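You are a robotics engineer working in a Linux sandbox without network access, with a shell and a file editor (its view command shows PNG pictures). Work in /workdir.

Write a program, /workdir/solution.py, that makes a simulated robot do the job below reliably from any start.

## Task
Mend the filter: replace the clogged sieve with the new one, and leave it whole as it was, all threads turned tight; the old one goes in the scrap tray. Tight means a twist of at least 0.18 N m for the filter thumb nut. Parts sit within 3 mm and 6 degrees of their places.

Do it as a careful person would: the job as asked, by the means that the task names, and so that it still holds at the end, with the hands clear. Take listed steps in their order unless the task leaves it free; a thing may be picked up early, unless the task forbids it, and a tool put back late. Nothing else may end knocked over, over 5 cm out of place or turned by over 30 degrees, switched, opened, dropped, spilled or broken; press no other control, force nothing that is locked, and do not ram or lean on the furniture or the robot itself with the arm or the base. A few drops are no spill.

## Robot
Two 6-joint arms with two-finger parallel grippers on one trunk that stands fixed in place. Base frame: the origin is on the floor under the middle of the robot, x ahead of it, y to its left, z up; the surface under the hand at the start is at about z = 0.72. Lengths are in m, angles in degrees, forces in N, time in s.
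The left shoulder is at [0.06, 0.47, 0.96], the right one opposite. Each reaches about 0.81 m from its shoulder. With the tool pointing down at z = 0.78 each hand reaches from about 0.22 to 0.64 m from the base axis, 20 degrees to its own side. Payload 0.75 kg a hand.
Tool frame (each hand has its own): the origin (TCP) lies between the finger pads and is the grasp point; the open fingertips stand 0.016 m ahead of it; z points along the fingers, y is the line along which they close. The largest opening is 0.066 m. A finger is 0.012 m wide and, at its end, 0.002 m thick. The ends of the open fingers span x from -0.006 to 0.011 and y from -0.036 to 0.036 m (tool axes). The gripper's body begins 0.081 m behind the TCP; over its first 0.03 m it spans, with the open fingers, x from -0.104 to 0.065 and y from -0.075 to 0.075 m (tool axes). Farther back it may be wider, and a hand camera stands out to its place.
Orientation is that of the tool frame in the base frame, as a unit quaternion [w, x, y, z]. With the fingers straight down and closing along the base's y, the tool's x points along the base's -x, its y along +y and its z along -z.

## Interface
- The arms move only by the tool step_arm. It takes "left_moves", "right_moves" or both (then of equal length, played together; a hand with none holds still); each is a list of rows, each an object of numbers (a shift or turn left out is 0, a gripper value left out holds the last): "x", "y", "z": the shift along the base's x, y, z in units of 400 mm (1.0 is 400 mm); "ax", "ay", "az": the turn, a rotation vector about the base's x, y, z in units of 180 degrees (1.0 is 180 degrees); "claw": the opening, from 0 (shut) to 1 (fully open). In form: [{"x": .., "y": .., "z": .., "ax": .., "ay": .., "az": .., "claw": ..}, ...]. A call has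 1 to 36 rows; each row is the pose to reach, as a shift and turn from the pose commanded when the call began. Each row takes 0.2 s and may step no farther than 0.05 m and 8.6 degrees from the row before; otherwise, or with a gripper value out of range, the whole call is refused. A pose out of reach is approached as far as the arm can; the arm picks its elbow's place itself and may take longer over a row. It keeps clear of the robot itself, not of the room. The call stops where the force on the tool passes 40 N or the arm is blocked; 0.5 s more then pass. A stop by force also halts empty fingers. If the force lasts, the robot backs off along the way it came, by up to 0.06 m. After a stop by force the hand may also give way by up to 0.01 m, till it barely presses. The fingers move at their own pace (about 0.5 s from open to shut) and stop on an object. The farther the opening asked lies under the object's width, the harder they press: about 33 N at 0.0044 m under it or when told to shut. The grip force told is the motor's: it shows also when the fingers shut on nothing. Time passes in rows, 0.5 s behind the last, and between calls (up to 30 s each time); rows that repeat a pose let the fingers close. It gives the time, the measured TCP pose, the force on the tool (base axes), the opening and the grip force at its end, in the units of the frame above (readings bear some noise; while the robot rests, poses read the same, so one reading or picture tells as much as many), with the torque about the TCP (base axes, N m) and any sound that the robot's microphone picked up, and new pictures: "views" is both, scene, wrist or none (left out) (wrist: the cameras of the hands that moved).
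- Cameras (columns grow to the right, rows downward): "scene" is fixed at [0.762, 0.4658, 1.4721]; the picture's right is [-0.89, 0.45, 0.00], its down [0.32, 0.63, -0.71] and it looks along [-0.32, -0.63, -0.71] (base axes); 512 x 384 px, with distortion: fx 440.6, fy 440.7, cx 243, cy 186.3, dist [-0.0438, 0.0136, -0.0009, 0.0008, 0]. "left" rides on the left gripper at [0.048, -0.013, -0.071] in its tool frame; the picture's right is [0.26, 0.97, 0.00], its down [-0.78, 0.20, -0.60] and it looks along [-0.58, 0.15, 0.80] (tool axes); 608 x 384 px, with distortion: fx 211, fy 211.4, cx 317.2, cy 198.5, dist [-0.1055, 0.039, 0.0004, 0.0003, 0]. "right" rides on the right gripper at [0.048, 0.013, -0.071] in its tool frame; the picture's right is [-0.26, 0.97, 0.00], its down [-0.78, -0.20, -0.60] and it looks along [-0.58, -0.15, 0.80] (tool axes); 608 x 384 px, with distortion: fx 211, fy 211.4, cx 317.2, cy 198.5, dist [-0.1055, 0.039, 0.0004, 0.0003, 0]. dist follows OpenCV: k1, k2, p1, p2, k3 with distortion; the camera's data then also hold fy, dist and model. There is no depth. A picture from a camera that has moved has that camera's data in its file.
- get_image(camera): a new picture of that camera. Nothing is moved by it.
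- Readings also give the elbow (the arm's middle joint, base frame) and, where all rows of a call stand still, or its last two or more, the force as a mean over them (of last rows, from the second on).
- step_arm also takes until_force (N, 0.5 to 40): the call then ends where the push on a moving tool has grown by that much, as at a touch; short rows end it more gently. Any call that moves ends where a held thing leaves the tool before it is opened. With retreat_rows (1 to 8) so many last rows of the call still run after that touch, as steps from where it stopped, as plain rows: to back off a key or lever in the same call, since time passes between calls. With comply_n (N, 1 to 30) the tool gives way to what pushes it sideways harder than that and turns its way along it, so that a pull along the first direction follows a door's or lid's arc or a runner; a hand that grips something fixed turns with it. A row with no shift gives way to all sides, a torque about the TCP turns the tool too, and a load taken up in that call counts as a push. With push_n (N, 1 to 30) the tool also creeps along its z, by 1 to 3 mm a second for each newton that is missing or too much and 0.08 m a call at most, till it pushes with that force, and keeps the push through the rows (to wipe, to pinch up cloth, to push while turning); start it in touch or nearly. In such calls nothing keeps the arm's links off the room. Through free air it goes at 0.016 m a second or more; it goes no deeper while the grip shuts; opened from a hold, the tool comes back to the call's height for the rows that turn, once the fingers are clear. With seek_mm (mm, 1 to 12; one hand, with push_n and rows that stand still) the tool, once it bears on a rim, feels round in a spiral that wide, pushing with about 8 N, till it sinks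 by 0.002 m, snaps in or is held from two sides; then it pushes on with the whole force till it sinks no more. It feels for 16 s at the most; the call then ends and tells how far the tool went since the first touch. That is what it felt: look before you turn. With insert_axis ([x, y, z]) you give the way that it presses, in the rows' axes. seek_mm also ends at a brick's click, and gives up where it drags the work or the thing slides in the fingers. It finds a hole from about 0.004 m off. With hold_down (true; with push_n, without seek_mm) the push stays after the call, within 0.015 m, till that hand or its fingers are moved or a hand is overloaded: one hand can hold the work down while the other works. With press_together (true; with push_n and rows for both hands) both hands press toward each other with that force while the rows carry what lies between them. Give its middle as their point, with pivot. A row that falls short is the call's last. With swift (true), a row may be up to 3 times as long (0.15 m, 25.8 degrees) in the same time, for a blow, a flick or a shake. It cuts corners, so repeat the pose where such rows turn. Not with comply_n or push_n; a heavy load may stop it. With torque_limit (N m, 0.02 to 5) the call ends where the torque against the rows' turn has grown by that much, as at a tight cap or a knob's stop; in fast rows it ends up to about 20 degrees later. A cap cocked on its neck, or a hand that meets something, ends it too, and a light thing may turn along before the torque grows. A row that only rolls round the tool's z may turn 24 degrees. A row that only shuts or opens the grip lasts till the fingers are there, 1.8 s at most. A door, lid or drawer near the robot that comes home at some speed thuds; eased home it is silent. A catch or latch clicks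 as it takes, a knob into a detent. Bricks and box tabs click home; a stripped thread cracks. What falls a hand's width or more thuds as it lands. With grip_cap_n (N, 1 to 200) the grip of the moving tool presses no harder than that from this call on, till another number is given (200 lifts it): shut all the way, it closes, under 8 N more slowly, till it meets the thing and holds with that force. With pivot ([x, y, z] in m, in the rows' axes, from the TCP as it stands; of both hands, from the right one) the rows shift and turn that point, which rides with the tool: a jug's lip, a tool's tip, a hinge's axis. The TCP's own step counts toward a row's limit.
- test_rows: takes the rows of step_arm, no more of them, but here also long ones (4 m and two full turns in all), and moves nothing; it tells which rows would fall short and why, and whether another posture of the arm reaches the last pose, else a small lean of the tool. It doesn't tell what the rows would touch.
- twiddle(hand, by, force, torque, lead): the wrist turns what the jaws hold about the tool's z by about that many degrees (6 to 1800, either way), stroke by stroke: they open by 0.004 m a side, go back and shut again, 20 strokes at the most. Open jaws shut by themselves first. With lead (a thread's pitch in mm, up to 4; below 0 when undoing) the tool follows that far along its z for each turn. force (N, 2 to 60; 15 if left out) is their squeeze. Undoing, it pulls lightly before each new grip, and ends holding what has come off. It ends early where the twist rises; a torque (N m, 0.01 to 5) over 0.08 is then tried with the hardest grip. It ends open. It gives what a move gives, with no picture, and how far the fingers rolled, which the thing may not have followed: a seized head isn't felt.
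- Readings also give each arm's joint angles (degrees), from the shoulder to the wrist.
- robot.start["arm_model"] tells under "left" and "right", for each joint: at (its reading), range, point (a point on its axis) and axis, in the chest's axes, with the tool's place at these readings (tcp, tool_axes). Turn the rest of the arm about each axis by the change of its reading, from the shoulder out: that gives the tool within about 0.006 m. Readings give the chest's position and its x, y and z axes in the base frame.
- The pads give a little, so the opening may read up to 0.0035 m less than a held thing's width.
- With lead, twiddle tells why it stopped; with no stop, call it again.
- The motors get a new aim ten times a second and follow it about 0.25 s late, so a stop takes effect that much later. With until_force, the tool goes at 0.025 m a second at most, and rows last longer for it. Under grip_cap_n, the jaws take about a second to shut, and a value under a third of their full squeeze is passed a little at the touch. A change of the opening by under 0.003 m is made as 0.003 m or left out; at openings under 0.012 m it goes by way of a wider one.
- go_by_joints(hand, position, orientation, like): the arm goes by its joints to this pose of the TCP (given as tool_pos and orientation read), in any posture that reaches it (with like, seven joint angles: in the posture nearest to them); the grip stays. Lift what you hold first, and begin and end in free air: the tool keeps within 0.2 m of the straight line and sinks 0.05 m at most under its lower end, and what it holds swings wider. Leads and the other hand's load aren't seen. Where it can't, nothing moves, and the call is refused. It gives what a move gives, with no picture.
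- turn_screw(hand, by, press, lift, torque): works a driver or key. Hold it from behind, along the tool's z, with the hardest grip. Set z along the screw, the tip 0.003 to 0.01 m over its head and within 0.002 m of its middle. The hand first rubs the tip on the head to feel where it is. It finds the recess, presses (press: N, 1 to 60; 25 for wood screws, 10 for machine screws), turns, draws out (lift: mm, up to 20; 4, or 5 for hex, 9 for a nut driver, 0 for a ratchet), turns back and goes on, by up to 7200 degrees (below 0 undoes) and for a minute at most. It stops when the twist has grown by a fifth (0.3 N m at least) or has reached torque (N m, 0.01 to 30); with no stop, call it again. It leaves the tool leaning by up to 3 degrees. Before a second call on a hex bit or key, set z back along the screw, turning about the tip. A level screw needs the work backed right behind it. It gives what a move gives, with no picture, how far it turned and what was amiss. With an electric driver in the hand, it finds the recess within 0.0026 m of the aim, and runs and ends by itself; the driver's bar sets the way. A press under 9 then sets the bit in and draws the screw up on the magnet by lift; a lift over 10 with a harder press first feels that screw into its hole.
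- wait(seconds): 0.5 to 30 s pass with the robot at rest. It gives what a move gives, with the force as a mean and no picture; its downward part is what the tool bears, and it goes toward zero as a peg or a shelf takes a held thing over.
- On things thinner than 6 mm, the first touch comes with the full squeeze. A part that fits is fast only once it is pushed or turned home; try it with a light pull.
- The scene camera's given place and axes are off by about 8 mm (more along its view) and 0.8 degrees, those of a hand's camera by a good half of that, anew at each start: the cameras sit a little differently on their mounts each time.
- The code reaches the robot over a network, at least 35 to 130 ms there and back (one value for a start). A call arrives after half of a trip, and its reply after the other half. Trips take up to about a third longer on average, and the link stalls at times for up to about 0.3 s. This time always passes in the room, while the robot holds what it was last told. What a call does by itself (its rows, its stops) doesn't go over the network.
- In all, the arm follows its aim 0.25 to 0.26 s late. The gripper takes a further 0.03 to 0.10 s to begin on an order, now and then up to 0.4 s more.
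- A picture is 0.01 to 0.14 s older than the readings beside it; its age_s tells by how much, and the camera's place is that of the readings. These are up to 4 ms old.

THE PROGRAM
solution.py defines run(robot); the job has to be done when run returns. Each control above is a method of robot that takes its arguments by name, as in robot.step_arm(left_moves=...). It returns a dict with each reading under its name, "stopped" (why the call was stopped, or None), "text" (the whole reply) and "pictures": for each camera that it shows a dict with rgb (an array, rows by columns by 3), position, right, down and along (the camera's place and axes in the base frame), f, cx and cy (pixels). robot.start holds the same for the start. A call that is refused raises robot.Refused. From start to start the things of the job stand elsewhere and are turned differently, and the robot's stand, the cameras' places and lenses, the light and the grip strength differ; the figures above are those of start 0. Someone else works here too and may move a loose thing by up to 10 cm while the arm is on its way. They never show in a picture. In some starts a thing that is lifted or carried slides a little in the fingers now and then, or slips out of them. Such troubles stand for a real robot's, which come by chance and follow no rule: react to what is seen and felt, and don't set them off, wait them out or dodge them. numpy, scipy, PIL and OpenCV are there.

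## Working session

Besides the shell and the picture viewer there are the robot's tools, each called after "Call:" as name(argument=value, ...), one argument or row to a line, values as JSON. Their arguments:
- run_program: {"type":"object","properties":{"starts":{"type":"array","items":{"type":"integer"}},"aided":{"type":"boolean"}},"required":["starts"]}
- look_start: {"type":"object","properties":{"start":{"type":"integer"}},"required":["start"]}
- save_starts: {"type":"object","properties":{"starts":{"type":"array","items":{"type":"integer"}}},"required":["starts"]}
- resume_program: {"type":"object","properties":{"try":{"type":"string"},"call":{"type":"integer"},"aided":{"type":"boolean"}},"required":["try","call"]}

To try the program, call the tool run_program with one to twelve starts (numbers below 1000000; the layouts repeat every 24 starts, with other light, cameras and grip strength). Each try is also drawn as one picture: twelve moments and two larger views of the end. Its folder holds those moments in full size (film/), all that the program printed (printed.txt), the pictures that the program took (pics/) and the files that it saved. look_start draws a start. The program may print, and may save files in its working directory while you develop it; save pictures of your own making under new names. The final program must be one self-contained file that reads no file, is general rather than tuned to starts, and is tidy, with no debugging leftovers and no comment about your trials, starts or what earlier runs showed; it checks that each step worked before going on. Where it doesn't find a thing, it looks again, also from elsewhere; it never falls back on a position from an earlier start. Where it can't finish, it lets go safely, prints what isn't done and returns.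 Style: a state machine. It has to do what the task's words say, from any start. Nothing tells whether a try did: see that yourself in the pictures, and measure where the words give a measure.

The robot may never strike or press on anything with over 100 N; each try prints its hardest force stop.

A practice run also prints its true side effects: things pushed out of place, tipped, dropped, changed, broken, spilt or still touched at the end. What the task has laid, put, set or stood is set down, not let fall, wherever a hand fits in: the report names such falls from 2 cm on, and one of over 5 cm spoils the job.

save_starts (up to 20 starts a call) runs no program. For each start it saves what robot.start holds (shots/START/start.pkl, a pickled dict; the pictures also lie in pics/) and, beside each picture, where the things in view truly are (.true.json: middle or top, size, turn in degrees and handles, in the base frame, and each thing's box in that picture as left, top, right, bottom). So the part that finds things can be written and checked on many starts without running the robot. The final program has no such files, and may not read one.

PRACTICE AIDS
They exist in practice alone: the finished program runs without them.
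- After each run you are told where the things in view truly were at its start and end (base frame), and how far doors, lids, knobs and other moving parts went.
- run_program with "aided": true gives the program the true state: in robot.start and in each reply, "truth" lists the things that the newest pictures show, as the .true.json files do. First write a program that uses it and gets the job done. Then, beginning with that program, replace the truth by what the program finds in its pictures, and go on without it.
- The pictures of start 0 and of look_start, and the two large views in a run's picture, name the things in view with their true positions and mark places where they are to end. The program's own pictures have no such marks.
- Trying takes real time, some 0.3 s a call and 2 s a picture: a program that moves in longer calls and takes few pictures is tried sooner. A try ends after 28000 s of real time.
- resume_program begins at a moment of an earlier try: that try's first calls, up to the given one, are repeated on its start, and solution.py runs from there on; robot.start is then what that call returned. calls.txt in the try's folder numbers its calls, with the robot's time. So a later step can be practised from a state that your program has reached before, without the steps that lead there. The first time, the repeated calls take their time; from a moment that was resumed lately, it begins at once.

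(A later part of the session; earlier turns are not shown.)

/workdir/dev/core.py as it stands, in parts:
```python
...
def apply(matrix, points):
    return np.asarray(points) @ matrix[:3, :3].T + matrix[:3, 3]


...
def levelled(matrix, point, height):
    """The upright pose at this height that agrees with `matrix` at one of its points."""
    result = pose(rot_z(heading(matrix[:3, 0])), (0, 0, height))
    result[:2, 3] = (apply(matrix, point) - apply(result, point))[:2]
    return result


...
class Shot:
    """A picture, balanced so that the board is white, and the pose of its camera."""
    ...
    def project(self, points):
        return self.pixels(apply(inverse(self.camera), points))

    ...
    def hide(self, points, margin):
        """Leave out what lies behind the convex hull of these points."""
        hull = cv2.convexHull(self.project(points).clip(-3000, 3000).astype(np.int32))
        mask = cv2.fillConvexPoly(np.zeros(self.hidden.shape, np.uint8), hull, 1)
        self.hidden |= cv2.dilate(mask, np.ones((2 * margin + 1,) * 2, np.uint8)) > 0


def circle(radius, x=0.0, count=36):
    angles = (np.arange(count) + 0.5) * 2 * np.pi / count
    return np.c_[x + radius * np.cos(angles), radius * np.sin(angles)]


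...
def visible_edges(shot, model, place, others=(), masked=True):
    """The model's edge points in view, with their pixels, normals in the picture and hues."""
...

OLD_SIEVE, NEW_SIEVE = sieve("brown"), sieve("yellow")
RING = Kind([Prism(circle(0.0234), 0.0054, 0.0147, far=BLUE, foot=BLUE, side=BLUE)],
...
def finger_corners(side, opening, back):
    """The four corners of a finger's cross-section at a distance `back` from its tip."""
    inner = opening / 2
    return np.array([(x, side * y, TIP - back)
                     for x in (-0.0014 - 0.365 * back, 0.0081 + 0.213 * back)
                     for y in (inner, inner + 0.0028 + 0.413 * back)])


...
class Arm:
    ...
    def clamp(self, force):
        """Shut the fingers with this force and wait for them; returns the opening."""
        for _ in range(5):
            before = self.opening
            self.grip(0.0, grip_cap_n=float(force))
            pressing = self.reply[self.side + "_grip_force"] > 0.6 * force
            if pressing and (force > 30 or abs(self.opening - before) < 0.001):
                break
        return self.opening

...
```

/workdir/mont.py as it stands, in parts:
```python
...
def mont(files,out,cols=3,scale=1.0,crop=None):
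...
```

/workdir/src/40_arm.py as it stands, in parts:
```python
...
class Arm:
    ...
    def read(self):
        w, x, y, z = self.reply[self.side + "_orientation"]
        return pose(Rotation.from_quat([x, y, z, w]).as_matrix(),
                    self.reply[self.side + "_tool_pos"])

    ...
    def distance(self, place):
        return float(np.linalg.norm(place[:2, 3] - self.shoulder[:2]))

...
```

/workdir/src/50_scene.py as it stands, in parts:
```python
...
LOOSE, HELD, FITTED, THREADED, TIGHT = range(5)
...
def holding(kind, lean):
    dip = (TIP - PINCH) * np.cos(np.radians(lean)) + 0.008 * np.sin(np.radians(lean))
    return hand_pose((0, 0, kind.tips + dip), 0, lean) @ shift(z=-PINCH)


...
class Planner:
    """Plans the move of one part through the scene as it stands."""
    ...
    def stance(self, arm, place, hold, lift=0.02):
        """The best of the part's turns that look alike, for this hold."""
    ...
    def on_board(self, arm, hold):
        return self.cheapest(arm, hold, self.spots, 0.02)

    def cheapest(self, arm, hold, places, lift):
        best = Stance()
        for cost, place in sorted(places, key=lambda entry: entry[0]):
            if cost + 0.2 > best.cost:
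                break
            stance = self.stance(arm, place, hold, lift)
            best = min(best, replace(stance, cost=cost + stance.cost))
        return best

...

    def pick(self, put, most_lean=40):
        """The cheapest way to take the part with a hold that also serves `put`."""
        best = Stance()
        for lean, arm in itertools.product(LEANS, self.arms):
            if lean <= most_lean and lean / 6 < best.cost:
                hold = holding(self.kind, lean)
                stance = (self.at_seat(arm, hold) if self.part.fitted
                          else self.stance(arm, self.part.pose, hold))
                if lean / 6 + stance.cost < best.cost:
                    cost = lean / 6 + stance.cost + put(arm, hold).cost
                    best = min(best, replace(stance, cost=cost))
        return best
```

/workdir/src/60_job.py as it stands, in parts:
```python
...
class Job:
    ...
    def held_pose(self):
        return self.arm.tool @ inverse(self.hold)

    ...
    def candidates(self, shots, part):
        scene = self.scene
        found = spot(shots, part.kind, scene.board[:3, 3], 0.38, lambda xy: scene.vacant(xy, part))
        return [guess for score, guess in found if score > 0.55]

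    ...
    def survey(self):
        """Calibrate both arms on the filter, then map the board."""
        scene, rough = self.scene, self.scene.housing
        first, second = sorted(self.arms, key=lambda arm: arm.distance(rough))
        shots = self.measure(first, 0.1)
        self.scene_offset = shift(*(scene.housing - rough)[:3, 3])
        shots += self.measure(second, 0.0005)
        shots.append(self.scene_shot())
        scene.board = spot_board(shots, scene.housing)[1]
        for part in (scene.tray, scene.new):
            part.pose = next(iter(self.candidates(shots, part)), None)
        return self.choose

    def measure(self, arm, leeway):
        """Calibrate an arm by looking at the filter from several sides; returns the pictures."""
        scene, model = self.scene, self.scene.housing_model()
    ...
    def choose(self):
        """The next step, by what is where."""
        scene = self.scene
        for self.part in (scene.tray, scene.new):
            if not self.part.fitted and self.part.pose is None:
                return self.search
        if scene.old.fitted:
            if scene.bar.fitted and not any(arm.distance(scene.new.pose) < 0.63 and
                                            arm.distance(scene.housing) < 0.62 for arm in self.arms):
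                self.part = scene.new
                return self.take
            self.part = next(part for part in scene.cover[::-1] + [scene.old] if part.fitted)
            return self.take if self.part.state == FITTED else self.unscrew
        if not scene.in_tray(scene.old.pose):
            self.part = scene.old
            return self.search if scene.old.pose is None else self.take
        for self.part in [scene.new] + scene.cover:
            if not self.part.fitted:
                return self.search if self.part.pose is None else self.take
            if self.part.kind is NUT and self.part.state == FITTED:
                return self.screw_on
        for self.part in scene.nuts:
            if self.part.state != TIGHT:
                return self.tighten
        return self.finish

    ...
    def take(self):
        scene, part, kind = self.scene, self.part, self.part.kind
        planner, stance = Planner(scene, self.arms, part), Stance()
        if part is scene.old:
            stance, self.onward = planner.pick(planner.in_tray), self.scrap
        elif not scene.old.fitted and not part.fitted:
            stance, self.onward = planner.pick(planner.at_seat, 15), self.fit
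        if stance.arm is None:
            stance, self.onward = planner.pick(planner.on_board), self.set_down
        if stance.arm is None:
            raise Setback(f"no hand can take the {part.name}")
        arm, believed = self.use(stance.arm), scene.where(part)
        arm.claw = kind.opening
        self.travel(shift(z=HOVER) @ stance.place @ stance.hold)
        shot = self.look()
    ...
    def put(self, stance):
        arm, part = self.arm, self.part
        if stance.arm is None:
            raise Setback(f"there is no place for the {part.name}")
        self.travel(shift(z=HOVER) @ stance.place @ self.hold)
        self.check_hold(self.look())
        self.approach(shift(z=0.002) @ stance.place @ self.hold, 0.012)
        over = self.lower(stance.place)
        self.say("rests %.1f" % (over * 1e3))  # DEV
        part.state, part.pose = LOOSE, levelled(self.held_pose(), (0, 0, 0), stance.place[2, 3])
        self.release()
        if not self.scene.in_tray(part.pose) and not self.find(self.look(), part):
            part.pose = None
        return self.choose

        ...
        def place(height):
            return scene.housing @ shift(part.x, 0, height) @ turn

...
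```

```bash
cd /workdir && cat dev/devjob.py dev/harness.py dev/plan.py build.sh; ls; ls runs | tail -5; ls runs/019_start13 runs/019_start13/cp
```

```text
import core,pickle,io,time,copy
from core import *
from harness import *
KINDS={n:k for n,k in vars(core).items() if isinstance(k,Kind)}
class P(pickle.Pickler):
    def persistent_id(s,o):
        if isinstance(o,Logged): return 'robot'
        if isinstance(o,Kind): return [n for n,k in KINDS.items() if k is o][0]
        if isinstance(o,dict) and 'pictures' in o: return ('reply',{k:v for k,v in o.items() if k not in('pictures','truth','arm_model')})
class DevJob(Job):
    stop_at=None
    def checkpoint(s,state):
        r=s.robot;name=state.__name__
        print('== %d t%.0f %s %s [%.0fs]'%(r.n,r.lastreply.get('time_s',0),name,(s.part.name+' %+.2f'%s.part.x) if s.part else '',time.process_time()),flush=True)
        if name!='choose':
            os.makedirs('cp',exist_ok=True)
            with open('cp/%04d_%s.pkl'%(r.n,name),'wb') as f: P(f).dump((s,name))
    def say(s,text,fit=None,ref=None):
        a=s.arm;o=a.reply;t=''
        if fit is not None:
            d=untwist(inverse(ref)@fit.pose);t='q%.2f n%d [%.1f %.1f %.1f | %.1f %.1f %.1f]'%(fit.quality,fit.count,*(d[:3]*1e3),*d[3:])
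        tr=''
        if s.part is not None and s.scene.housing is not None:
            c=s.robot.tr(s.part.name)
            if c: tr=str(min(c,key=lambda e:np.hypot(*(np.array(e[0][:2])-a.tool[:2,3])))).replace(' ','')
        print('  ',s.robot.n,a.side[0],text,t,'o%.1f'%(a.opening*1e3),'F',str(o[a.side+'_contact_force']).replace(' ',''),'Mz',o[a.side+'_moment'][2],tr)
        if fit is not None and fit.count: s.robot.note('fit',dict(text=text,n=s.robot.n,pose=fit.pose,ref=ref,part=s.part.name if s.part else None,camera=a.camera_at(a.q),tool=a.tool,opening=a.opening,quality=fit.quality,model=s.scene.housing_model() if text in('track','sight') else None))
def load_cp(path,robot):
    class U(pickle.Unpickler):
        def persistent_load(s,p): return robot if p=='robot' else p[1] if isinstance(p,tuple) else KINDS[p]
    return U(open(path,'rb')).load()
def start(robot,cp=None,cls=DevJob,state=None):
    robot=Logged(robot,int(os.path.basename(cp)[:4]) if cp else 0)
    try:
        if cp:
            job,name=load_cp('/workdir/runs/'+cp,robot);job.__class__=cls
        else: job,name=cls(robot),'find_filter'
        job.run(getattr(job,state or name))
    finally: robot.save()
import pickle,time,io,os,numpy as np
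np.set_printoptions(precision=4,suppress=True,linewidth=170)
class Logged:
    def __init__(s,robot,n=0):
        s._r=robot;s.Refused=robot.Refused;s.start=robot.start;s.log=[('start',{},robot.start)];s.n=n;s.lastreply=robot.start;s.things={}
    def __getattr__(s,n):
        def f(**kw):
            s.n+=1
            try: o=getattr(s._r,n)(**kw)
            except s.Refused as e:
                s.log.append((n,kw,('refused',str(e))));print('REFUSED',s.n,n,e);raise
            k=dict(o);k['n']=s.n
            if 'pictures' in k: k['pictures']={c:{a:(b if a!='rgb' else ('jpg',__import__('cv2').imencode('.png',np.asarray(b,np.uint8))[1])) for a,b in p.items()} for c,p in k['pictures'].items()}
            s.log.append((n,kw,k));s.lastreply=o
            if o.get('stopped'): print('STOPPED',s.n,o['stopped'])
            return o
        return f
    def note(s,k,v): s.log.append(('note',k,v))
    def save(s): pickle.dump(s.log,open('log.pkl','wb'))
    def tr(s,n):
        return [(t['centre'],t['yaw'],t['tilt']) for t in s.lastreply.get('truth',[]) if n in t['name'] and 'centre' in t]
import sys,json,glob,time;sys.path.insert(0,'/workdir/dev');sys.path.insert(0,'/workdir')
from core import *
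import pickle
np.set_printoptions(precision=3,suppress=True)
class R: pass
def setup(st):
    d=pickle.load(open(f'/workdir/shots/{st}/start.pkl','rb'));T={}
    for f in glob.glob(f'/workdir/shots/{st}/pics/*.true.json'):
        for t in json.load(open(f))['things']:
            if 'centre' in t: T[t['name']]=t
    P=lambda n:pose(rot_z(T[n]['yaw']),T[n]['centre'][:2]+[.728])
    r=R();r.start=d;arms=[Arm(r,'left'),Arm(r,'right')];sc=Scene()
    sc.housing=P('filter dome');sc.board=P('filter service board');sc.tray.pose=P('scrap tray');sc.new.pose=P('new sieve')
    return sc,arms
def desc(s):
    if s.cost==np.inf: return 'NONE'
    t=s.place@s.hold;return '%s l%.0f r%.0f c%.1f'%(s.arm.side[0],180-tilt(t),s.arm.joints(t)[5],s.cost)
def picture(sc,size=330):
    im=np.full((size,size,3),255,np.uint8);f=lambda p:(int(size/2-p[1]*size/.8),int(size-(p[0]-.1)*size/.8))
    cv2.polylines(im,[np.array([f(p) for p in apply(sc.board,np.c_[oblong(.29,.16,.001),np.zeros(16)])])],True,(200,120,0))
    for p in sc.obstacles(): cv2.circle(im,f(p),1,(0,0,0),-1)
    return im
if __name__=='__main__':
  from mont import mont
  ims=[]
  for st in map(int,sys.argv[1:]) if sys.argv[1:] else range(24):
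    sc,arms=setup(st);t0=time.time();out=[]
    main=min(arms,key=lambda a:a.distance(sc.housing))
    for part in (sc.bar,sc.ring,sc.dome):
        P=Planner(sc,arms,part);part.berth=min(replace(s,cost=s.cost+lean/6) for lean in(0,12) for s in [P.on_board(main,holding(part.kind,lean))]).place
    if 0:
        P=Planner(sc,arms,sc.new);s=P.pick(P.on_board);p=P.on_board(s.arm,s.hold);sc.new.pose=p.place;out.append('relay '+desc(s))
    for part in sc.cover[::-1]+[sc.old]:
        P=Planner(sc,arms,part);put=P.in_tray if part is sc.old else P.on_board
        s=P.pick(put)
        if s.cost==np.inf: out.append(part.name[-4:]+' NONE');part.state=LOOSE;continue
        p=put(s.arm,s.hold);part.state=LOOSE;part.pose=p.place;part.berth=None
        out.append(part.name[-4:]+' '+desc(s))
    P=Planner(sc,arms,sc.new);s=P.pick(P.at_seat,40);out.append('new '+desc(s))
    if s.arm is None or 180-tilt(s.place@s.hold)>16:
        s=P.pick(P.on_board);p=P.on_board(s.arm,s.hold);sc.new.pose=p.place;out.append('relay '+desc(s));P=Planner(sc,arms,sc.new);out.append(desc(P.pick(P.at_seat,15)))
    print(st,' | '.join(out),'%.0fs'%(time.time()-t0),flush=True);im=picture(sc);cv2.putText(im,str(st),(4,14),0,.5,(0,0,255));ims.append(im)
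  mont(ims,'/workdir/tmp/a.png',6,1)
#!/bin/bash
cd /workdir; cat src/*.py > dev/core.py
build.sh
dev
mont.py
pics
runs
shots
solution.py
src
start0
tmp
016_start13
017_start13
018_start13
019_start13
020_start13
runs/019_start13:
calls.txt
cp
film
film.png
log.pkl
pics
printed.txt
solution.py

runs/019_start13/cp:
0000_find_filter.pkl
0000_survey.pkl
0033_take.pkl
0035_take.pkl
0045_set_down.pkl
0054_unscrew.pkl
0153_take.pkl
0161_set_down.pkl
0168_recover.pkl
```

```bash
cd /workdir && python - <<'E'
import re
p='src/60_job.py';s=open(p).read()
s=s.replace('''            part.pose = next(iter(self.candidates(shots, part)), None)
        return self.choose
''','''            part.pose = next(iter(self.candidates(shots, part)), None)
        for part in (scene.bar, scene.ring, scene.dome):
            part.berth = Planner(scene, self.arms, part).berth(first)
        return self.choose
''')
s=s.replace('''            if scene.bar.fitted and not any(arm.distance(scene.new.pose) < 0.63 and
                                            arm.distance(scene.housing) < 0.62 for arm in self.arms):
                self.part = scene.new
                return self.take
''','')
s=s.replace("planner.pick(planner.at_seat, 15), self.fit","planner.pick(planner.at_seat), self.fit")
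s=s.replace('''        part.state, part.pose = LOOSE, levelled(self.held_pose(), (0, 0, 0), stance.place[2, 3])
''','''        part.state, part.berth = LOOSE, None
        part.pose = levelled(self.held_pose(), (0, 0, 0), stance.place[2, 3])
''')
open(p,'w').write(s)
p='src/50_scene.py';s=open(p).read()
s=s.replace('''    def cheapest(self''','''    def berth(self, arm):
        """A place on the board to keep free for the part."""
        stances = [(lean, self.on_board(arm, holding(self.kind, lean))) for lean in (0, 12)]
        return min(replace(stance, cost=stance.cost + lean / 6) for lean, stance in stances).place

    def cheapest(self''')
s=s.replace('''    def pick(self, put, most_lean=40):''','''    def pick(self, put):''').replace("if lean <= most_lean and lean / 6 < best.cost:","if lean / 6 < best.cost:")
open(p,'w').write(s)
E
./build.sh; cat solution.py; sed -i 's/P.pick(P.at_seat,40)/P.pick(P.at_seat)/; s/P.pick(P.at_seat,15)/P.pick(P.at_seat)/' dev/plan.py
```

```text
import sys;sys.path.insert(0,'/workdir/dev')
from devjob import *
def run(robot): start(robot)
```

Call:
run_program(
  starts=[13],
  aided=true,
)

```text
start 13: the program ran to its end; ended at 480 s after 358 calls; force stops 0; side effects: sf sieve old is still touched; picture: runs/021_start13/film.png
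truly, at the start (base frame, m): filter housing middle [0.385, -0.124, 0.78], turned -130.0 degrees; new sieve middle [0.542, 0.103, 0.755], turned -132.0 degrees; baffle ring middle [0.377, -0.117, 0.775], turned -130.0 degrees; filter dome middle [0.377, -0.117, 0.782], turned -130.0 degrees; clamp bar middle [0.377, -0.117, 0.81], turned -130.0 degrees; filter thumb nut middle [0.415, -0.071, 0.823], turned -130.0 degrees; filter thumb nut middle [0.339, -0.164, 0.823], turned -130.0 degrees; scrap tray top [0.251, -0.247, 0.732], turned -132.0 degrees; filter service board middle [0.381, -0.074, 0.724], turned -132.0 degrees; scrap tray middle [0.251, -0.247, 0.74], turned -132.0 degrees; filter leaflet middle [0.616, -0.279, 0.853], turned -131.0 degrees
truly, at the end (base frame, m): filter housing middle [0.384, -0.126, 0.78], turned -130.0 degrees; new sieve middle [0.542, 0.103, 0.755], turned -132.0 degrees; baffle ring middle [0.382, 0.035, 0.736], turned -85.0 degrees; filter dome middle [0.479, -0.015, 0.766], turned -133.0 degrees; clamp bar middle [0.278, -0.031, 0.734], turned -133.0 degrees; filter thumb nut middle [0.503, -0.121, 0.735], turned -12.0 degrees; filter thumb nut middle [0.378, -0.252, 0.735], turned 4.0 degrees; clogged sieve middle [0.266, -0.26, 0.801], turned -131.0 degrees; scrap tray top [0.251, -0.246, 0.732], turned -132.0 degrees; scrap tray middle [0.251, -0.246, 0.74], turned -132.0 degrees; filter service board middle [0.381, -0.074, 0.724], turned -132.0 degrees; filter leaflet middle [0.616, -0.279, 0.853], turned -131.0 degrees
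truly, parts that move: sliding glass door slides from 0 (shut) to 1150 (open) mm: 1150 at the start, 1150 to 1150 on the way, 1150 at the end
 F [-0.5,-1.3,-6.1] Mz -0.07 ([0.378,-0.252,0.735],4.0,0)
== 277 t0 choose thumb nut -0.06 [17s]
== 277 t0 take clamp bar +0.00 [17s]
   280 r track q0.85 n233 [0.0 0.1 0.3 | -0.2 -0.0 -0.1] o49.8 F [-5.5,-8.2,0.5] Mz 0.08 ([0.375,-0.119,0.81],-130.0,0)
== 287 t401 set_down clamp bar +0.00 [17s]
   291 r hold q0.94 n95 [0.3 0.0 0.2 | -0.0 -0.2 0.1] o31.5 F [-0.8,1.8,2.0] Mz -0.01 ([0.276,-0.032,0.774],-134.0,0)
   294 r rests -0.6  o31.5 F [2.5,4.9,7.8] Mz -0.04 ([0.278,-0.031,0.734],-133.0,0)
   297 r recognise clamp bar q0.95 n123 [0.0 0.3 -0.6 | 0.0 0.0 -0.1] o50.3 F [0.2,1.5,-5.2] Mz 0.04 ([0.278,-0.031,0.734],-133.0,0)
== 297 t0 choose clamp bar +0.00 [18s]
== 297 t0 take filter dome +0.00 [18s]
   300 r track q0.78 n156 [0.4 -0.3 0.5 | -0.1 -0.1 0.1] o40.5 F [6.3,8.2,-3.4] Mz -0.05 ([0.375,-0.119,0.782],-130.0,0)
== 308 t424 set_down filter dome +0.00 [19s]
   312 r hold q0.36 n29 [-0.2 0.0 0.1 | 0.0 0.2 -0.0] o20.6 F [-12.9,-15.7,0.2] Mz -0.08 ([0.48,-0.014,0.806],-133.0,1)
   312 r hold q0.46 n29 [1.8 -0.3 1.2 | -0.2 -2.0 0.0] o20.6 F [-12.9,-15.7,0.2] Mz -0.08 ([0.48,-0.014,0.806],-133.0,1)
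   317 r rests 1.6  o20.6 F [-12.1,-13.2,2.8] Mz 0.04 ([0.48,-0.015,0.767],-133.0,1)
   320 r recognise filter dome q0.93 n54 [-1.3 0.4 0.2 | -0.1 -0.3 0.0] o39.6 F [15.3,17.1,-3.2] Mz 0.01 ([0.479,-0.015,0.766],-133.0,0)
== 320 t0 choose filter dome +0.00 [19s]
== 320 t0 take baffle ring +0.00 [19s]
   323 r track q0.59 n226 [-0.2 -0.7 0.0 | -0.1 -0.3 0.1] o64.6 F [0.4,0.9,2.8] Mz 0.04 ([0.375,-0.12,0.775],-129.0,0)
== 333 t451 set_down baffle ring +0.00 [20s]
   337 r hold q0.84 n53 [-0.9 0.0 -1.6 | -0.0 0.1 -0.0] o46.1 F [-10.7,-17.0,1.8] Mz -0.09 ([0.381,0.033,0.776],-85.0,1)
   340 r rests -0.2  o46.1 F [-9.0,-17.7,5.1] Mz 0.08 ([0.382,0.035,0.736],-85.0,0)
   343 r recognise baffle ring q0.93 n66 [0.6 -0.0 -0.8 | -0.0 0.0 0.1] o64.9 F [0.4,1.3,-5.7] Mz -0.02 ([0.382,0.035,0.736],-85.0,0)
== 343 t0 choose baffle ring +0.00 [21s]
== 343 t0 take clogged sieve +0.00 [21s]
   347 r track q0.64 n225 [1.3 0.3 0.4 | 0.1 0.2 -0.0] o30.8 F [1.4,-0.1,3.5] Mz 0.02 ([0.374,-0.119,0.771],-129.0,0)
== 354 t475 scrap clogged sieve +0.00 [21s]
   358 r hold q0.13 n34 [-1.1 0.0 -0.5 | -0.0 -0.1 -0.0] o10.5 F [1.8,0.3,2.8] Mz 0.07 ([0.266,-0.26,0.801],-131.0,0)
   358 r hold q0.16 n34 [-1.4 -0.0 -0.5 | -0.0 0.0 0.0] o10.5 F [1.8,0.3,2.8] Mz 0.07 ([0.266,-0.26,0.801],-131.0,0)
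Setback: the clogged sieve doesn't show in the fingers
== 358 t0 recover clogged sieve +0.00 [21s]
```

View /workdir/runs/021_start13/film.png

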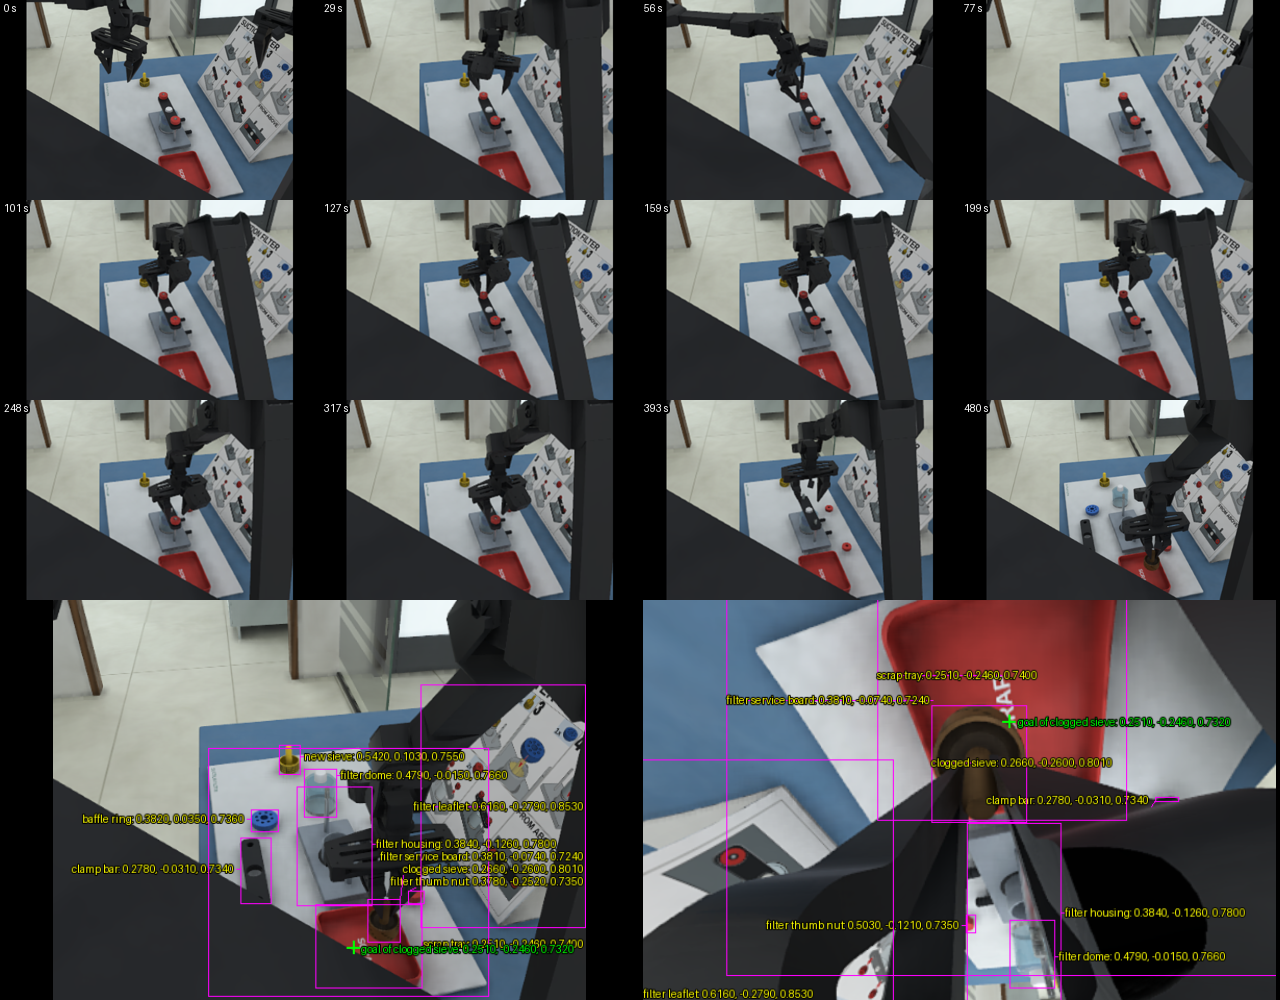

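```bash
cd /workdir && cut -c1-170 runs/021_start13/printed.txt | grep -v " roll " | head -120; ls runs/021_start13/pics | tail -20; cat dev/lg.py
```

```text
== 0 t0 find_filter  [1s]
== 0 t0 survey  [2s]
   5 r fingers q0.96 n60 [5.3 3.9 -9.5 | -0.1 0.4 -0.2] o66.0 F [-7.4,-7.6,-1.9] Mz -0.09 
   5 r sight q0.76 n360 [9.7 -5.1 -3.0 | -4.9 0.1 10.7] o66.0 F [-7.4,-7.6,-1.9] Mz -0.09 
   7 r fingers q0.95 n60 [0.0 -0.0 -0.1 | -0.0 0.1 -0.0] o66.0 F [-5.8,-9.9,-0.1] Mz 0.06 
   7 r sight q0.73 n253 [0.9 0.2 -2.3 | 1.0 -0.2 0.2] o66.0 F [-5.8,-9.9,-0.1] Mz 0.06 
   9 r fingers q0.85 n60 [-0.0 -0.1 0.1 | -0.0 0.0 -0.0] o66.0 F [5.0,6.0,1.4] Mz 0.09 
   9 r sight q0.75 n303 [-1.4 -0.3 0.1 | -0.6 0.3 0.0] o66.0 F [5.0,6.0,1.4] Mz 0.09 
   11 r fingers q0.97 n60 [0.1 0.0 -0.1 | -0.0 0.1 -0.0] o66.0 F [6.9,7.4,-2.0] Mz -0.07 
   11 r sight q0.80 n305 [-0.4 -0.8 0.8 | -0.6 0.5 -0.1] o66.0 F [6.9,7.4,-2.0] Mz -0.07 
   13 r sight q0.69 n293 [-0.0 -2.9 -0.1 | -2.3 0.2 0.0] o66.0 F [-7.7,-8.4,-1.3] Mz -0.1 
   15 r sight q0.68 n302 [-0.2 0.4 0.3 | -0.1 0.1 -0.1] o66.0 F [1.1,-1.0,2.0] Mz -0.1 
   17 r sight q0.81 n301 [1.0 0.3 0.6 | -0.1 -0.0 0.3] o66.0 F [-8.5,-10.2,-0.1] Mz 0.1 
   20 l fingers q0.93 n60 [4.4 -4.2 -3.4 | 0.1 0.3 -0.0] o66.0 F [-8.6,16.7,-3.2] Mz 0.1 
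   20 l sight q0.88 n219 [-8.3 -19.5 2.2 | -1.4 0.4 -2.5] o66.0 F [-8.6,16.7,-3.2] Mz 0.1 
   22 l fingers q0.92 n60 [0.0 -0.0 -0.0 | -0.0 0.1 -0.0] o66.0 F [-8.7,14.0,0.5] Mz 0.1 
   22 l sight q0.82 n200 [-1.5 -0.2 -0.7 | 1.1 0.4 -0.1] o66.0 F [-8.7,14.0,0.5] Mz 0.1 
   24 l fingers q0.86 n60 [-0.0 -0.1 -0.0 | 0.0 0.1 -0.0] o66.0 F [-2.6,2.5,-3.6] Mz 0.09 
   24 l sight q0.78 n338 [0.5 1.8 0.1 | 1.2 0.2 0.0] o66.0 F [-2.6,2.5,-3.6] Mz 0.09 
   26 l fingers q0.88 n60 [0.0 -0.0 -0.1 | 0.0 0.0 -0.0] o66.0 F [-4.9,9.5,0.0] Mz -0.06 
   26 l sight q0.85 n209 [-0.3 -0.6 0.3 | -0.6 0.2 -0.1] o66.0 F [-4.9,9.5,0.0] Mz -0.06 
   28 l sight q0.85 n219 [-0.3 -0.4 -0.0 | -0.3 0.0 -0.3] o66.0 F [6.1,-11.7,-0.9] Mz -0.09 
   30 l sight q0.79 n312 [-0.1 -0.2 0.1 | -0.0 -0.2 -0.1] o66.0 F [-5.0,8.4,1.8] Mz -0.09 
   32 l sight q0.81 n205 [0.0 -0.2 0.4 | -0.6 -0.0 0.1] o66.0 F [4.2,-9.8,-2.0] Mz 0.12 
== 33 t0 choose  [10s]
== 33 t0 unscrew thumb nut +0.06 [10s]
   36 r track q0.74 n335 [-0.2 0.9 0.9 | -0.2 0.2 0.3] o45.1 F [-8.2,-10.9,-0.2] Mz 0.11 ([0.415,-0.071,0.823],-130.0,0)
   39 r track q0.69 n305 [0.3 -0.4 0.6 | -0.2 0.1 -0.0] o45.1 F [0.3,1.5,2.3] Mz -0.06 ([0.415,-0.071,0.823],-130.0,0)
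   41 r grasped 0.2  o26.2 F [8.3,11.1,-0.6] Mz 0.03 ([0.415,-0.071,0.823],-130.0,0)
   42 r broke  o25.2 F [0.8,2.2,-0.2] Mz -0.13 ([0.415,-0.071,0.823],-99.0,0)
   51 r track q0.72 n306 [-0.3 -0.6 1.0 | -0.2 0.1 0.1] o45.2 F [-2.7,-3.1,0.8] Mz 0.05 ([0.415,-0.071,0.825],-170.0,0)
   58 r grasped 0.7  o27.0 F [-2.2,-2.0,-0.5] Mz -0.05 ([0.415,-0.071,0.825],-170.0,0)
   67 r track q0.72 n309 [0.1 -0.3 0.7 | -0.2 0.1 -0.1] o45.6 F [-2.1,-2.3,0.1] Mz 0.09 ([0.415,-0.071,0.826],156.0,0)
   74 r grasped 1.0  o27.2 F [2.4,3.2,-0.1] Mz 0.0 ([0.415,-0.071,0.826],156.0,0)
   83 r track q0.72 n313 [-0.0 -0.5 0.8 | -0.2 0.0 0.1] o45.2 F [4.4,4.4,-0.5] Mz 0.1 ([0.415,-0.071,0.827],125.0,0)
   86 r grasped 0.7  o25.5 F [7.5,9.8,1.2] Mz 0.0 ([0.415,-0.071,0.827],125.0,0)
   91 r pull 0.1  o25.3 F [5.0,5.1,-12.5] Mz 0.12 ([0.415,-0.071,0.828],96.0,0)
   96 r track q0.72 n315 [-0.3 -0.3 0.7 | -0.2 0.0 0.0] o45.4 F [-3.3,-3.5,-1.4] Mz 0.09 ([0.415,-0.071,0.828],96.0,0)
   106 r grasped 1.0  o26.9 F [6.0,8.7,-0.7] Mz -0.1 ([0.415,-0.071,0.828],95.0,0)
   111 r pull 2.0  o25.3 F [-0.9,-1.9,-10.5] Mz 0.15 ([0.414,-0.072,0.831],54.0,1)
   116 r track q0.71 n315 [-0.3 -0.4 0.8 | -0.2 0.0 -0.0] o45.2 F [-2.5,-3.3,-0.5] Mz 0.05 ([0.415,-0.071,0.829],54.0,0)
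   121 r grasped 0.7  o27.0 F [-4.5,-5.5,0.7] Mz 0.03 ([0.415,-0.071,0.829],54.0,0)
   126 r pull 1.2  o26.9 F [6.4,7.3,-11.9] Mz -0.04 ([0.415,-0.072,0.831],20.0,0)
   131 r track q0.74 n315 [-0.5 -0.4 1.0 | -0.2 0.2 0.1] o44.9 F [0.5,0.2,1.3] Mz 0.07 ([0.415,-0.071,0.83],20.0,0)
   135 r grasped 0.8  o27.2 F [-3.3,-3.8,-4.5] Mz 0.05 ([0.415,-0.071,0.83],20.0,0)
   140 r pull 7.1  o27.2 F [1.7,1.3,-4.6] Mz 0.05 ([0.414,-0.071,0.838],-10.0,2)
== 143 t214 choose thumb nut +0.06 [11s]
== 143 t214 take thumb nut +0.06 [11s]
   145 r track q0.77 n175 [-0.2 0.1 0.2 | -0.0 -0.2 -0.1] o45.1 F [-4.6,-7.8,-0.6] Mz 0.12 ([0.415,-0.071,0.831],-9.0,0)
== 153 t230 set_down thumb nut +0.06 [13s]
   157 r hold q0.86 n47 [0.3 0.1 1.0 | -0.0 -0.3 -0.0] o25.7 F [-2.1,-2.0,2.7] Mz -0.06 ([0.501,-0.123,0.774],-12.0,0)
   160 r rests 1.1  o25.7 F [-9.8,-8.0,7.0] Mz 0.01 ([0.503,-0.121,0.736],-12.0,0)
   163 r recognise thumb nut q0.90 n66 [0.3 0.2 0.8 | -0.0 -0.0 -0.1] o44.5 F [0.3,1.9,-5.2] Mz -0.06 ([0.503,-0.121,0.735],-12.0,0)
== 163 t0 choose thumb nut +0.06 [14s]
== 163 t0 unscrew thumb nut -0.06 [14s]
   166 r track q0.72 n173 [0.3 -1.1 0.3 | -0.1 0.1 0.1] o44.5 F [7.1,7.2,-2.8] Mz 0.08 ([0.339,-0.164,0.823],-130.0,0)
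   169 r track q0.68 n143 [0.8 -0.7 0.3 | -0.3 -0.0 -0.2] o44.5 F [-1.9,-1.4,2.7] Mz -0.04 ([0.339,-0.164,0.823],-130.0,0)
   171 r grasped 1.0  o26.2 F [-0.8,-2.4,0.1] Mz 0.08 ([0.339,-0.164,0.823],-130.0,0)
   172 r broke  o26.0 F [-0.8,-0.3,0.4] Mz -0.12 ([0.339,-0.164,0.824],-91.0,0)
   181 r track q0.65 n157 [0.1 -0.3 0.3 | -0.2 0.1 0.1] o44.9 F [2.0,0.9,-0.5] Mz 0.04 ([0.339,-0.164,0.825],-164.0,0)
   184 r grasped 0.9  o27.4 F [5.6,5.5,-0.3] Mz -0.03 ([0.339,-0.164,0.825],-164.0,0)
   193 r track q0.64 n154 [-0.2 -0.2 0.2 | -0.3 0.1 0.1] o45.2 F [1.1,-0.7,-0.9] Mz 0.08 ([0.339,-0.164,0.826],164.0,0)
   197 r grasped 0.5  o26.2 F [1.7,2.7,0.1] Mz 0.03 ([0.339,-0.164,0.826],164.0,0)
   206 r track q0.64 n155 [0.0 -0.7 -0.0 | -0.3 0.1 -0.1] o44.9 F [1.8,1.8,0.1] Mz 0.02 ([0.339,-0.164,0.827],135.0,0)
   211 r grasped 0.8  o25.8 F [2.2,2.5,0.3] Mz -0.01 ([0.339,-0.164,0.827],135.0,0)
   216 r pull -0.1  o25.3 F [5.1,4.4,-17.5] Mz 0.12 ([0.338,-0.164,0.828],100.0,0)
   221 r track q0.67 n162 [-1.7 -0.8 0.2 | -0.4 0.1 0.1] o45.4 F [0.9,0.1,-0.8] Mz 0.02 ([0.338,-0.165,0.828],100.0,0)
   224 r grasped 0.5  o27.0 F [-1.3,-1.9,-0.4] Mz -0.03 ([0.338,-0.165,0.828],100.0,0)
   229 r pull 1.0  o27.0 F [4.2,5.1,-15.9] Mz 0.14 ([0.337,-0.166,0.829],68.0,0)
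   234 r track q0.69 n155 [-1.6 -0.5 0.1 | -0.3 0.1 -0.1] o45.1 F [-0.7,0.0,-1.3] Mz 0.12 ([0.337,-0.166,0.829],68.0,0)
   238 r grasped 0.9  o26.9 F [0.9,1.2,-0.4] Mz 0.01 ([0.337,-0.166,0.829],68.0,0)
   243 r pull 1.3  o26.9 F [0.3,0.5,-15.5] Mz 0.07 ([0.337,-0.166,0.83],40.0,0)
   248 r track q0.64 n169 [-0.1 -0.6 0.1 | -0.4 0.1 -0.1] o44.7 F [1.8,2.4,-0.7] Mz 0.09 ([0.337,-0.166,0.83],40.0,0)
   251 r grasped 0.8  o25.3 F [1.4,1.8,0.0] Mz 0.04 ([0.337,-0.166,0.83],40.0,0)
   256 r pull 6.0  o25.3 F [-0.3,0.0,-4.9] Mz 0.04 ([0.337,-0.165,0.837],8.0,2)
== 259 t366 choose thumb nut -0.06 [14s]
== 259 t366 take thumb nut -0.06 [14s]
   261 r track q0.81 n278 [-1.0 -0.5 0.8 | -0.2 0.0 0.0] o45.4 F [8.0,7.6,-1.5] Mz 0.08 ([0.337,-0.166,0.831],7.0,0)
== 267 t379 set_down thumb nut -0.06 [16s]
   271 r hold q0.92 n47 [1.0 -0.0 1.2 | -0.0 -0.5 0.0] o26.9 F [1.0,-0.9,2.5] Mz -0.03 ([0.379,-0.253,0.775],4.0,0)
   274 r rests 0.9  o26.9 F [-9.1,-6.9,13.6] Mz -0.03 ([0.378,-0.252,0.736],4.0,0)
   277 r recognise thumb nut q0.92 n66 [0.0 0.2 1.0 | 0.0 -0.0 -0.1] o44.9 F [-0.5,-1.3,-6.1] Mz -0.07 ([0.378,-0.252,0.735],4.0,0)
== 277 t0 choose thumb nut -0.06 [17s]
== 277 t0 take clamp bar +0.00 [17s]
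   280 r track q0.85 n233 [0.0 0.1 0.3 | -0.2 -0.0 -0.1] o49.8 F [-5.5,-8.2,0.5] Mz 0.08 ([0.375,-0.119,0.81],-130.0,0)
== 287 t401 set_down clamp bar +0.00 [17s]
   291 r hold q0.94 n95 [0.3 0.0 0.2 | -0.0 -0.2 0.1] o31.5 F [-0.8,1.8,2.0] Mz -0.01 ([0.276,-0.032,0.774],-134.0,0)
   294 r rests -0.6  o31.5 F [2.5,4.9,7.8] Mz -0.04 ([0.278,-0.031,0.734],-133.0,0)
   297 r recognise clamp bar q0.95 n123 [0.0 0.3 -0.6 | 0.0 0.0 -0.1] o50.3 F [0.2,1.5,-5.2] Mz 0.04 ([0.278,-0.031,0.734],-133.0,0)
== 297 t0 choose clamp bar +0.00 [18s]
== 297 t0 take filter dome +0.00 [18s]
   300 r track q0.78 n156 [0.4 -0.3 0.5 | -0.1 -0.1 0.1] o40.5 F [6.3,8.2,-3.4] Mz -0.05 ([0.375,-0.119,0.782],-130.0,0)
== 308 t424 set_down filter dome +0.00 [19s]
   312 r hold q0.36 n29 [-0.2 0.0 0.1 | 0.0 0.2 -0.0] o20.6 F [-12.9,-15.7,0.2] Mz -0.08 ([0.48,-0.014,0.806],-133.0,1)
   312 r hold q0.46 n29 [1.8 -0.3 1.2 | -0.2 -2.0 0.0] o20.6 F [-12.9,-15.7,0.2] Mz -0.08 ([0.48,-0.014,0.806],-133.0,1)
   317 r rests 1.6  o20.6 F [-12.1,-13.2,2.8] Mz 0.04 ([0.48,-0.015,0.767],-133.0,1)
   320 r recognise filter dome q0.93 n54 [-1.3 0.4 0.2 | -0.1 -0.3 0.0] o39.6 F [15.3,17.1,-3.2] Mz 0.01 ([0.479,-0.015,0.766],-133.0,0)
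== 320 t0 choose filter dome +0.00 [19s]
== 320 t0 take baffle ring +0.00 [19s]
   323 r track q0.59 n226 [-0.2 -0.7 0.0 | -0.1 -0.3 0.1] o64.6 F [0.4,0.9,2.8] Mz 0.04 ([0.375,-0.12,0.775],-129.0,0)
== 333 t451 set_down baffle ring +0.00 [20s]
   337 r hold q0.84 n53 [-0.9 0.0 -1.6 | -0.0 0.1 -0.0] o46.1 F [-10.7,-17.0,1.8] Mz -0.09 ([0.381,0.033,0.776],-85.0,1)
   340 r rests -0.2  o46.1 F [-9.0,-17.7,5.1] Mz 0.08 ([0.382,0.035,0.736],-85.0,0)
   343 r recognise baffle ring q0.93 n66 [0.6 -0.0 -0.8 | -0.0 0.0 0.1] o64.9 F [0.4,1.3,-5.7] Mz -0.02 ([0.382,0.035,0.736],-85.0,0)
== 343 t0 choose baffle ring +0.00 [21s]
== 343 t0 take clogged sieve +0.00 [21s]
   347 r track q0.64 n225 [1.3 0.3 0.4 | 0.1 0.2 -0.0] o30.8 F [1.4,-0.1,3.5] Mz 0.02 ([0.374,-0.119,0.771],-129.0,0)
== 354 t475 scrap clogged sieve +0.00 [21s]
   358 r hold q0.13 n34 [-1.1 0.0 -0.5 | -0.0 -0.1 -0.0] o10.5 F [1.8,0.3,2.8] Mz 0.07 ([0.266,-0.26,0.801],-131.0,0)
   358 r hold q0.16 n34 [-1.4 -0.0 -0.5 | -0.0 0.0 0.0] o10.5 F [1.8,0.3,2.8] Mz 0.07 ([0.266,-0.26,0.801],-131.0,0)
Setback: the clogged sieve doesn't show in the fingers
== 358 t0 recover clogged sieve +0.00 [21s]
330_right.json
330_right.png
336_right.json
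336_right.png
340_right.json
340_right.png
352_right.json
352_right.png
360_right.json
360_right.png
364_right.json
364_right.png
378_right.json
378_right.png
384_right.json
384_right.png
389_right.json
389_right.png
400_right.json
400_right.png
import sys,pickle;sys.path.insert(0,'/workdir/dev')
from exp import *
def load(run): return pickle.load(open(f'/workdir/runs/{run}/log.pkl','rb'))
def dump(run,a,b,side='right',what=('nut','housing')):
    L=load(run);n=0
    for name,kw,o in L:
        if name in('start','note'): continue
        n+=1
        if a<=n<=b and isinstance(o,dict) and side+'_tool_pos' in o:
            rows=kw.get(side+'_moves') or [{}]
            tr=[(t['centre'],t['yaw'],t['tilt']) for t in o.get('truth',[]) if any(w in t['name'] for w in what) and 'centre' in t]
            print(n,name[:4],len(rows),o[side+'_tool_pos'],'q',o[side+'_joint angles'][-1],'o',o[side+'_opening'],'F',o[side+'_contact_force'],'Mz',o[side+'_moment'][2],o['stopped'] or '',str(tr).replace(' ',''))
if __name__=='__main__': dump(sys.argv[1],int(sys.argv[2]),int(sys.argv[3]),*sys.argv[4:5])
def shots(run,keep=None):
    L=load(run);out=[];pic=None;n=0
    for name,kw,o in L:
        if name not in('start','note'): n+=1
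        if name=='get_image': pic=o['pictures'][kw['camera']]
        if name=='note' and isinstance(o,dict) and 'camera' in o and (keep is None or keep(kw)): out.append((kw,n,pic,o))
    return out
def mk(e):
    s=Shot(e[2]);s.camera=e[3]['camera'];return s
def bgr(e,text=True):
    im=np.ascontiguousarray(np.asarray(e[2]['rgb'],np.uint8)[...,::-1])
    if text: cv2.putText(im,'%s %d'%(e[0],e[1]),(4,14),0,.5,(0,255,0),1)
    return im
def draw(im,shot,model,place,others=(),scale=1,col=(0,255,0)):
    p,px,n,h=visible_edges(shot,model,place,others)
    for a in px: cv2.circle(im,(int((a[0]+.5)*scale),int((a[1]+.5)*scale)),1,col,-1)
    return im
def masked(e):
    s=mk(e);o=e[3]
    for side in(-1,1): s.hide(apply(o['tool'],np.concatenate([finger_corners(side,o['opening'],b) for b in(0,.03,.06)])),4)
    return s
def crop(e,shot,model,place,others=(),half=70,scale=3):
    im=cv2.resize(bgr(e,False),None,fx=scale,fy=scale,interpolation=cv2.INTER_CUBIC);draw(im,shot,model,place,others,scale)
    c=shot.project(apply(place,(0,0,.02))).astype(int);c=np.clip(c,half,shot.size-half)
    return im[(c[1]-half)*scale:(c[1]+half)*scale,(c[0]-half)*scale:(c[0]+half)*scale].copy()
def tune(build,x,cases,steps,rounds=2):
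    x=np.array(x,float)
    def score(x):
        m=build(*x);F=[refine(s,m,P,D,O,reaches=(4,3,3)) for s,P,D,O in cases];return np.mean([f.quality for f in F]),F
    best,F=score(x)
    for r in range(rounds):
        for k,st in enumerate(steps):
            if not st: continue
            for sg in(1,-1):
                while True:
                    y=x.copy();y[k]+=sg*st/(1+r);b,G=score(y)
                    if b>best+1e-4: x,best,F=y,b,G
                    else: break
    print((x*1e3).round(1),round(best,3),[round(f.quality,2) for f in F]);return x,F
```

```bash
cd /workdir && cat > dev/rv.py <<'E'
import sys,pickle;sys.path.insert(0,'/workdir/dev');sys.path.insert(0,'/workdir')
from core import *
import core
from mont import mont
np.set_printoptions(precision=2,suppress=True,linewidth=170)
def load(run): return pickle.load(open(f'/workdir/runs/{run}/log.pkl','rb'))
def pic(p):
    p=dict(p)
    if isinstance(p['rgb'],tuple): p['rgb']=cv2.imdecode(p['rgb'][1],cv2.IMREAD_COLOR)
    return p
def fits(run,keep=lambda f:True):
    out=[];p=None;truth=None
    for name,kw,o in load(run):
        if name=='get_image': p=o['pictures'][kw['camera']];truth=o.get('truth')
        if name=='note' and kw=='fit' and keep(o): out.append(dict(o,pic=p,truth=truth))
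    return out
def shot(f,masked=True):
    s=Shot(pic(f['pic']));s.camera=f['camera']
    if masked:
        for side in(-1,1): s.hide(apply(f['tool'],np.concatenate([finger_corners(side,f['opening'],b) for b in(0,.03,.06)])),4)
    return s
KN={'scrap tray':'TRAY','clogged sieve':'OLD_SIEVE','new sieve':'NEW_SIEVE','baffle ring':'RING','filter dome':'DOME','clamp bar':'BAR','thumb nut':'NUT'}
def kind(f): return getattr(core,KN[f['part']])
def model(f): return f['model'] if f['model'] is not None else kind(f).model+kind(f).holes
def bgr(f): return np.ascontiguousarray(pic(f['pic'])['rgb'][...,::-1])
def crop(f,mod=None,place=None,half=80,scale=3,dots=True,at=(0,0,.02),label=None):
    s=shot(f);mod=model(f) if mod is None else mod;place=f['pose'] if place is None else place
    im=cv2.resize(bgr(f),None,fx=scale,fy=scale,interpolation=cv2.INTER_CUBIC)
    if dots:
        for a in visible_edges(s,mod,place)[1]: cv2.circle(im,(int((a[0]+.5)*scale),int((a[1]+.5)*scale)),1,(0,255,0),-1)
    c=np.clip(s.project(apply(place,at)).astype(int),half,s.size-half)
    im=im[(c[1]-half)*scale:(c[1]+half)*scale,(c[0]-half)*scale:(c[0]+half)*scale].copy()
    cv2.putText(im,label or '%s %d q%.2f'%(f['text'],f['n'],f['quality']),(4,14),0,.5,(0,255,255),1);return im
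def dump(run,a,b,side='right',what=('nut',)):
    for name,kw,o in load(run):
        if isinstance(o,dict) and a<=o.get('n',-1)<=b and side+'_tool_pos' in o and name!='note':
            rows=kw.get(side+'_moves') or [{}]
            tr=[(t['centre'],t['yaw'],t['tilt']) for t in o.get('truth',[]) if any(w in t['name'] for w in what) and 'centre' in t]
            print(o['n'],name[:4],len(rows),o[side+'_tool_pos'],'q',o[side+'_joint angles'][-1],'o',o[side+'_opening'],'g',o[side+'_grip_force'],'F',o[side+'_contact_force'],'Mz',o[side+'_moment'][2],o['stopped'] or '',str(tr).replace(' ',''))
E
cat mont.py; python - <<'E'
import sys;sys.path.insert(0,'dev')
from rv import *
F=fits('021_start13',lambda f:f['text']=='hold')
mont([crop(f,half=70) for f in F if f['n']>280],'tmp/a.png',3,1)
E
```

```text
import cv2,numpy as np,sys,os
def mont(files,out,cols=3,scale=1.0,crop=None):
    ims=[]
    for f in files:
        im=cv2.imread(f) if isinstance(f,str) else f
        if crop: im=im[crop[1]:crop[3],crop[0]:crop[2]]
        im=cv2.resize(im,None,fx=scale,fy=scale,interpolation=cv2.INTER_CUBIC if scale>1 else cv2.INTER_AREA)
        if isinstance(f,str): cv2.putText(im,os.path.basename(f)[:-4],(4,14),0,0.5,(0,255,0),1)
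        ims.append(im)
    h=max(i.shape[0] for i in ims);w=max(i.shape[1] for i in ims)
    ims=[cv2.copyMakeBorder(i,0,h-i.shape[0],0,w-i.shape[1],0) for i in ims]
    while len(ims)%cols: ims.append(np.zeros_like(ims[0]))
    cv2.imwrite(out,np.vstack([np.hstack(ims[i:i+cols]) for i in range(0,len(ims),cols)]))
if __name__=='__main__':
    mont(sys.argv[4:],sys.argv[1],int(sys.argv[2]),float(sys.argv[3]))
```

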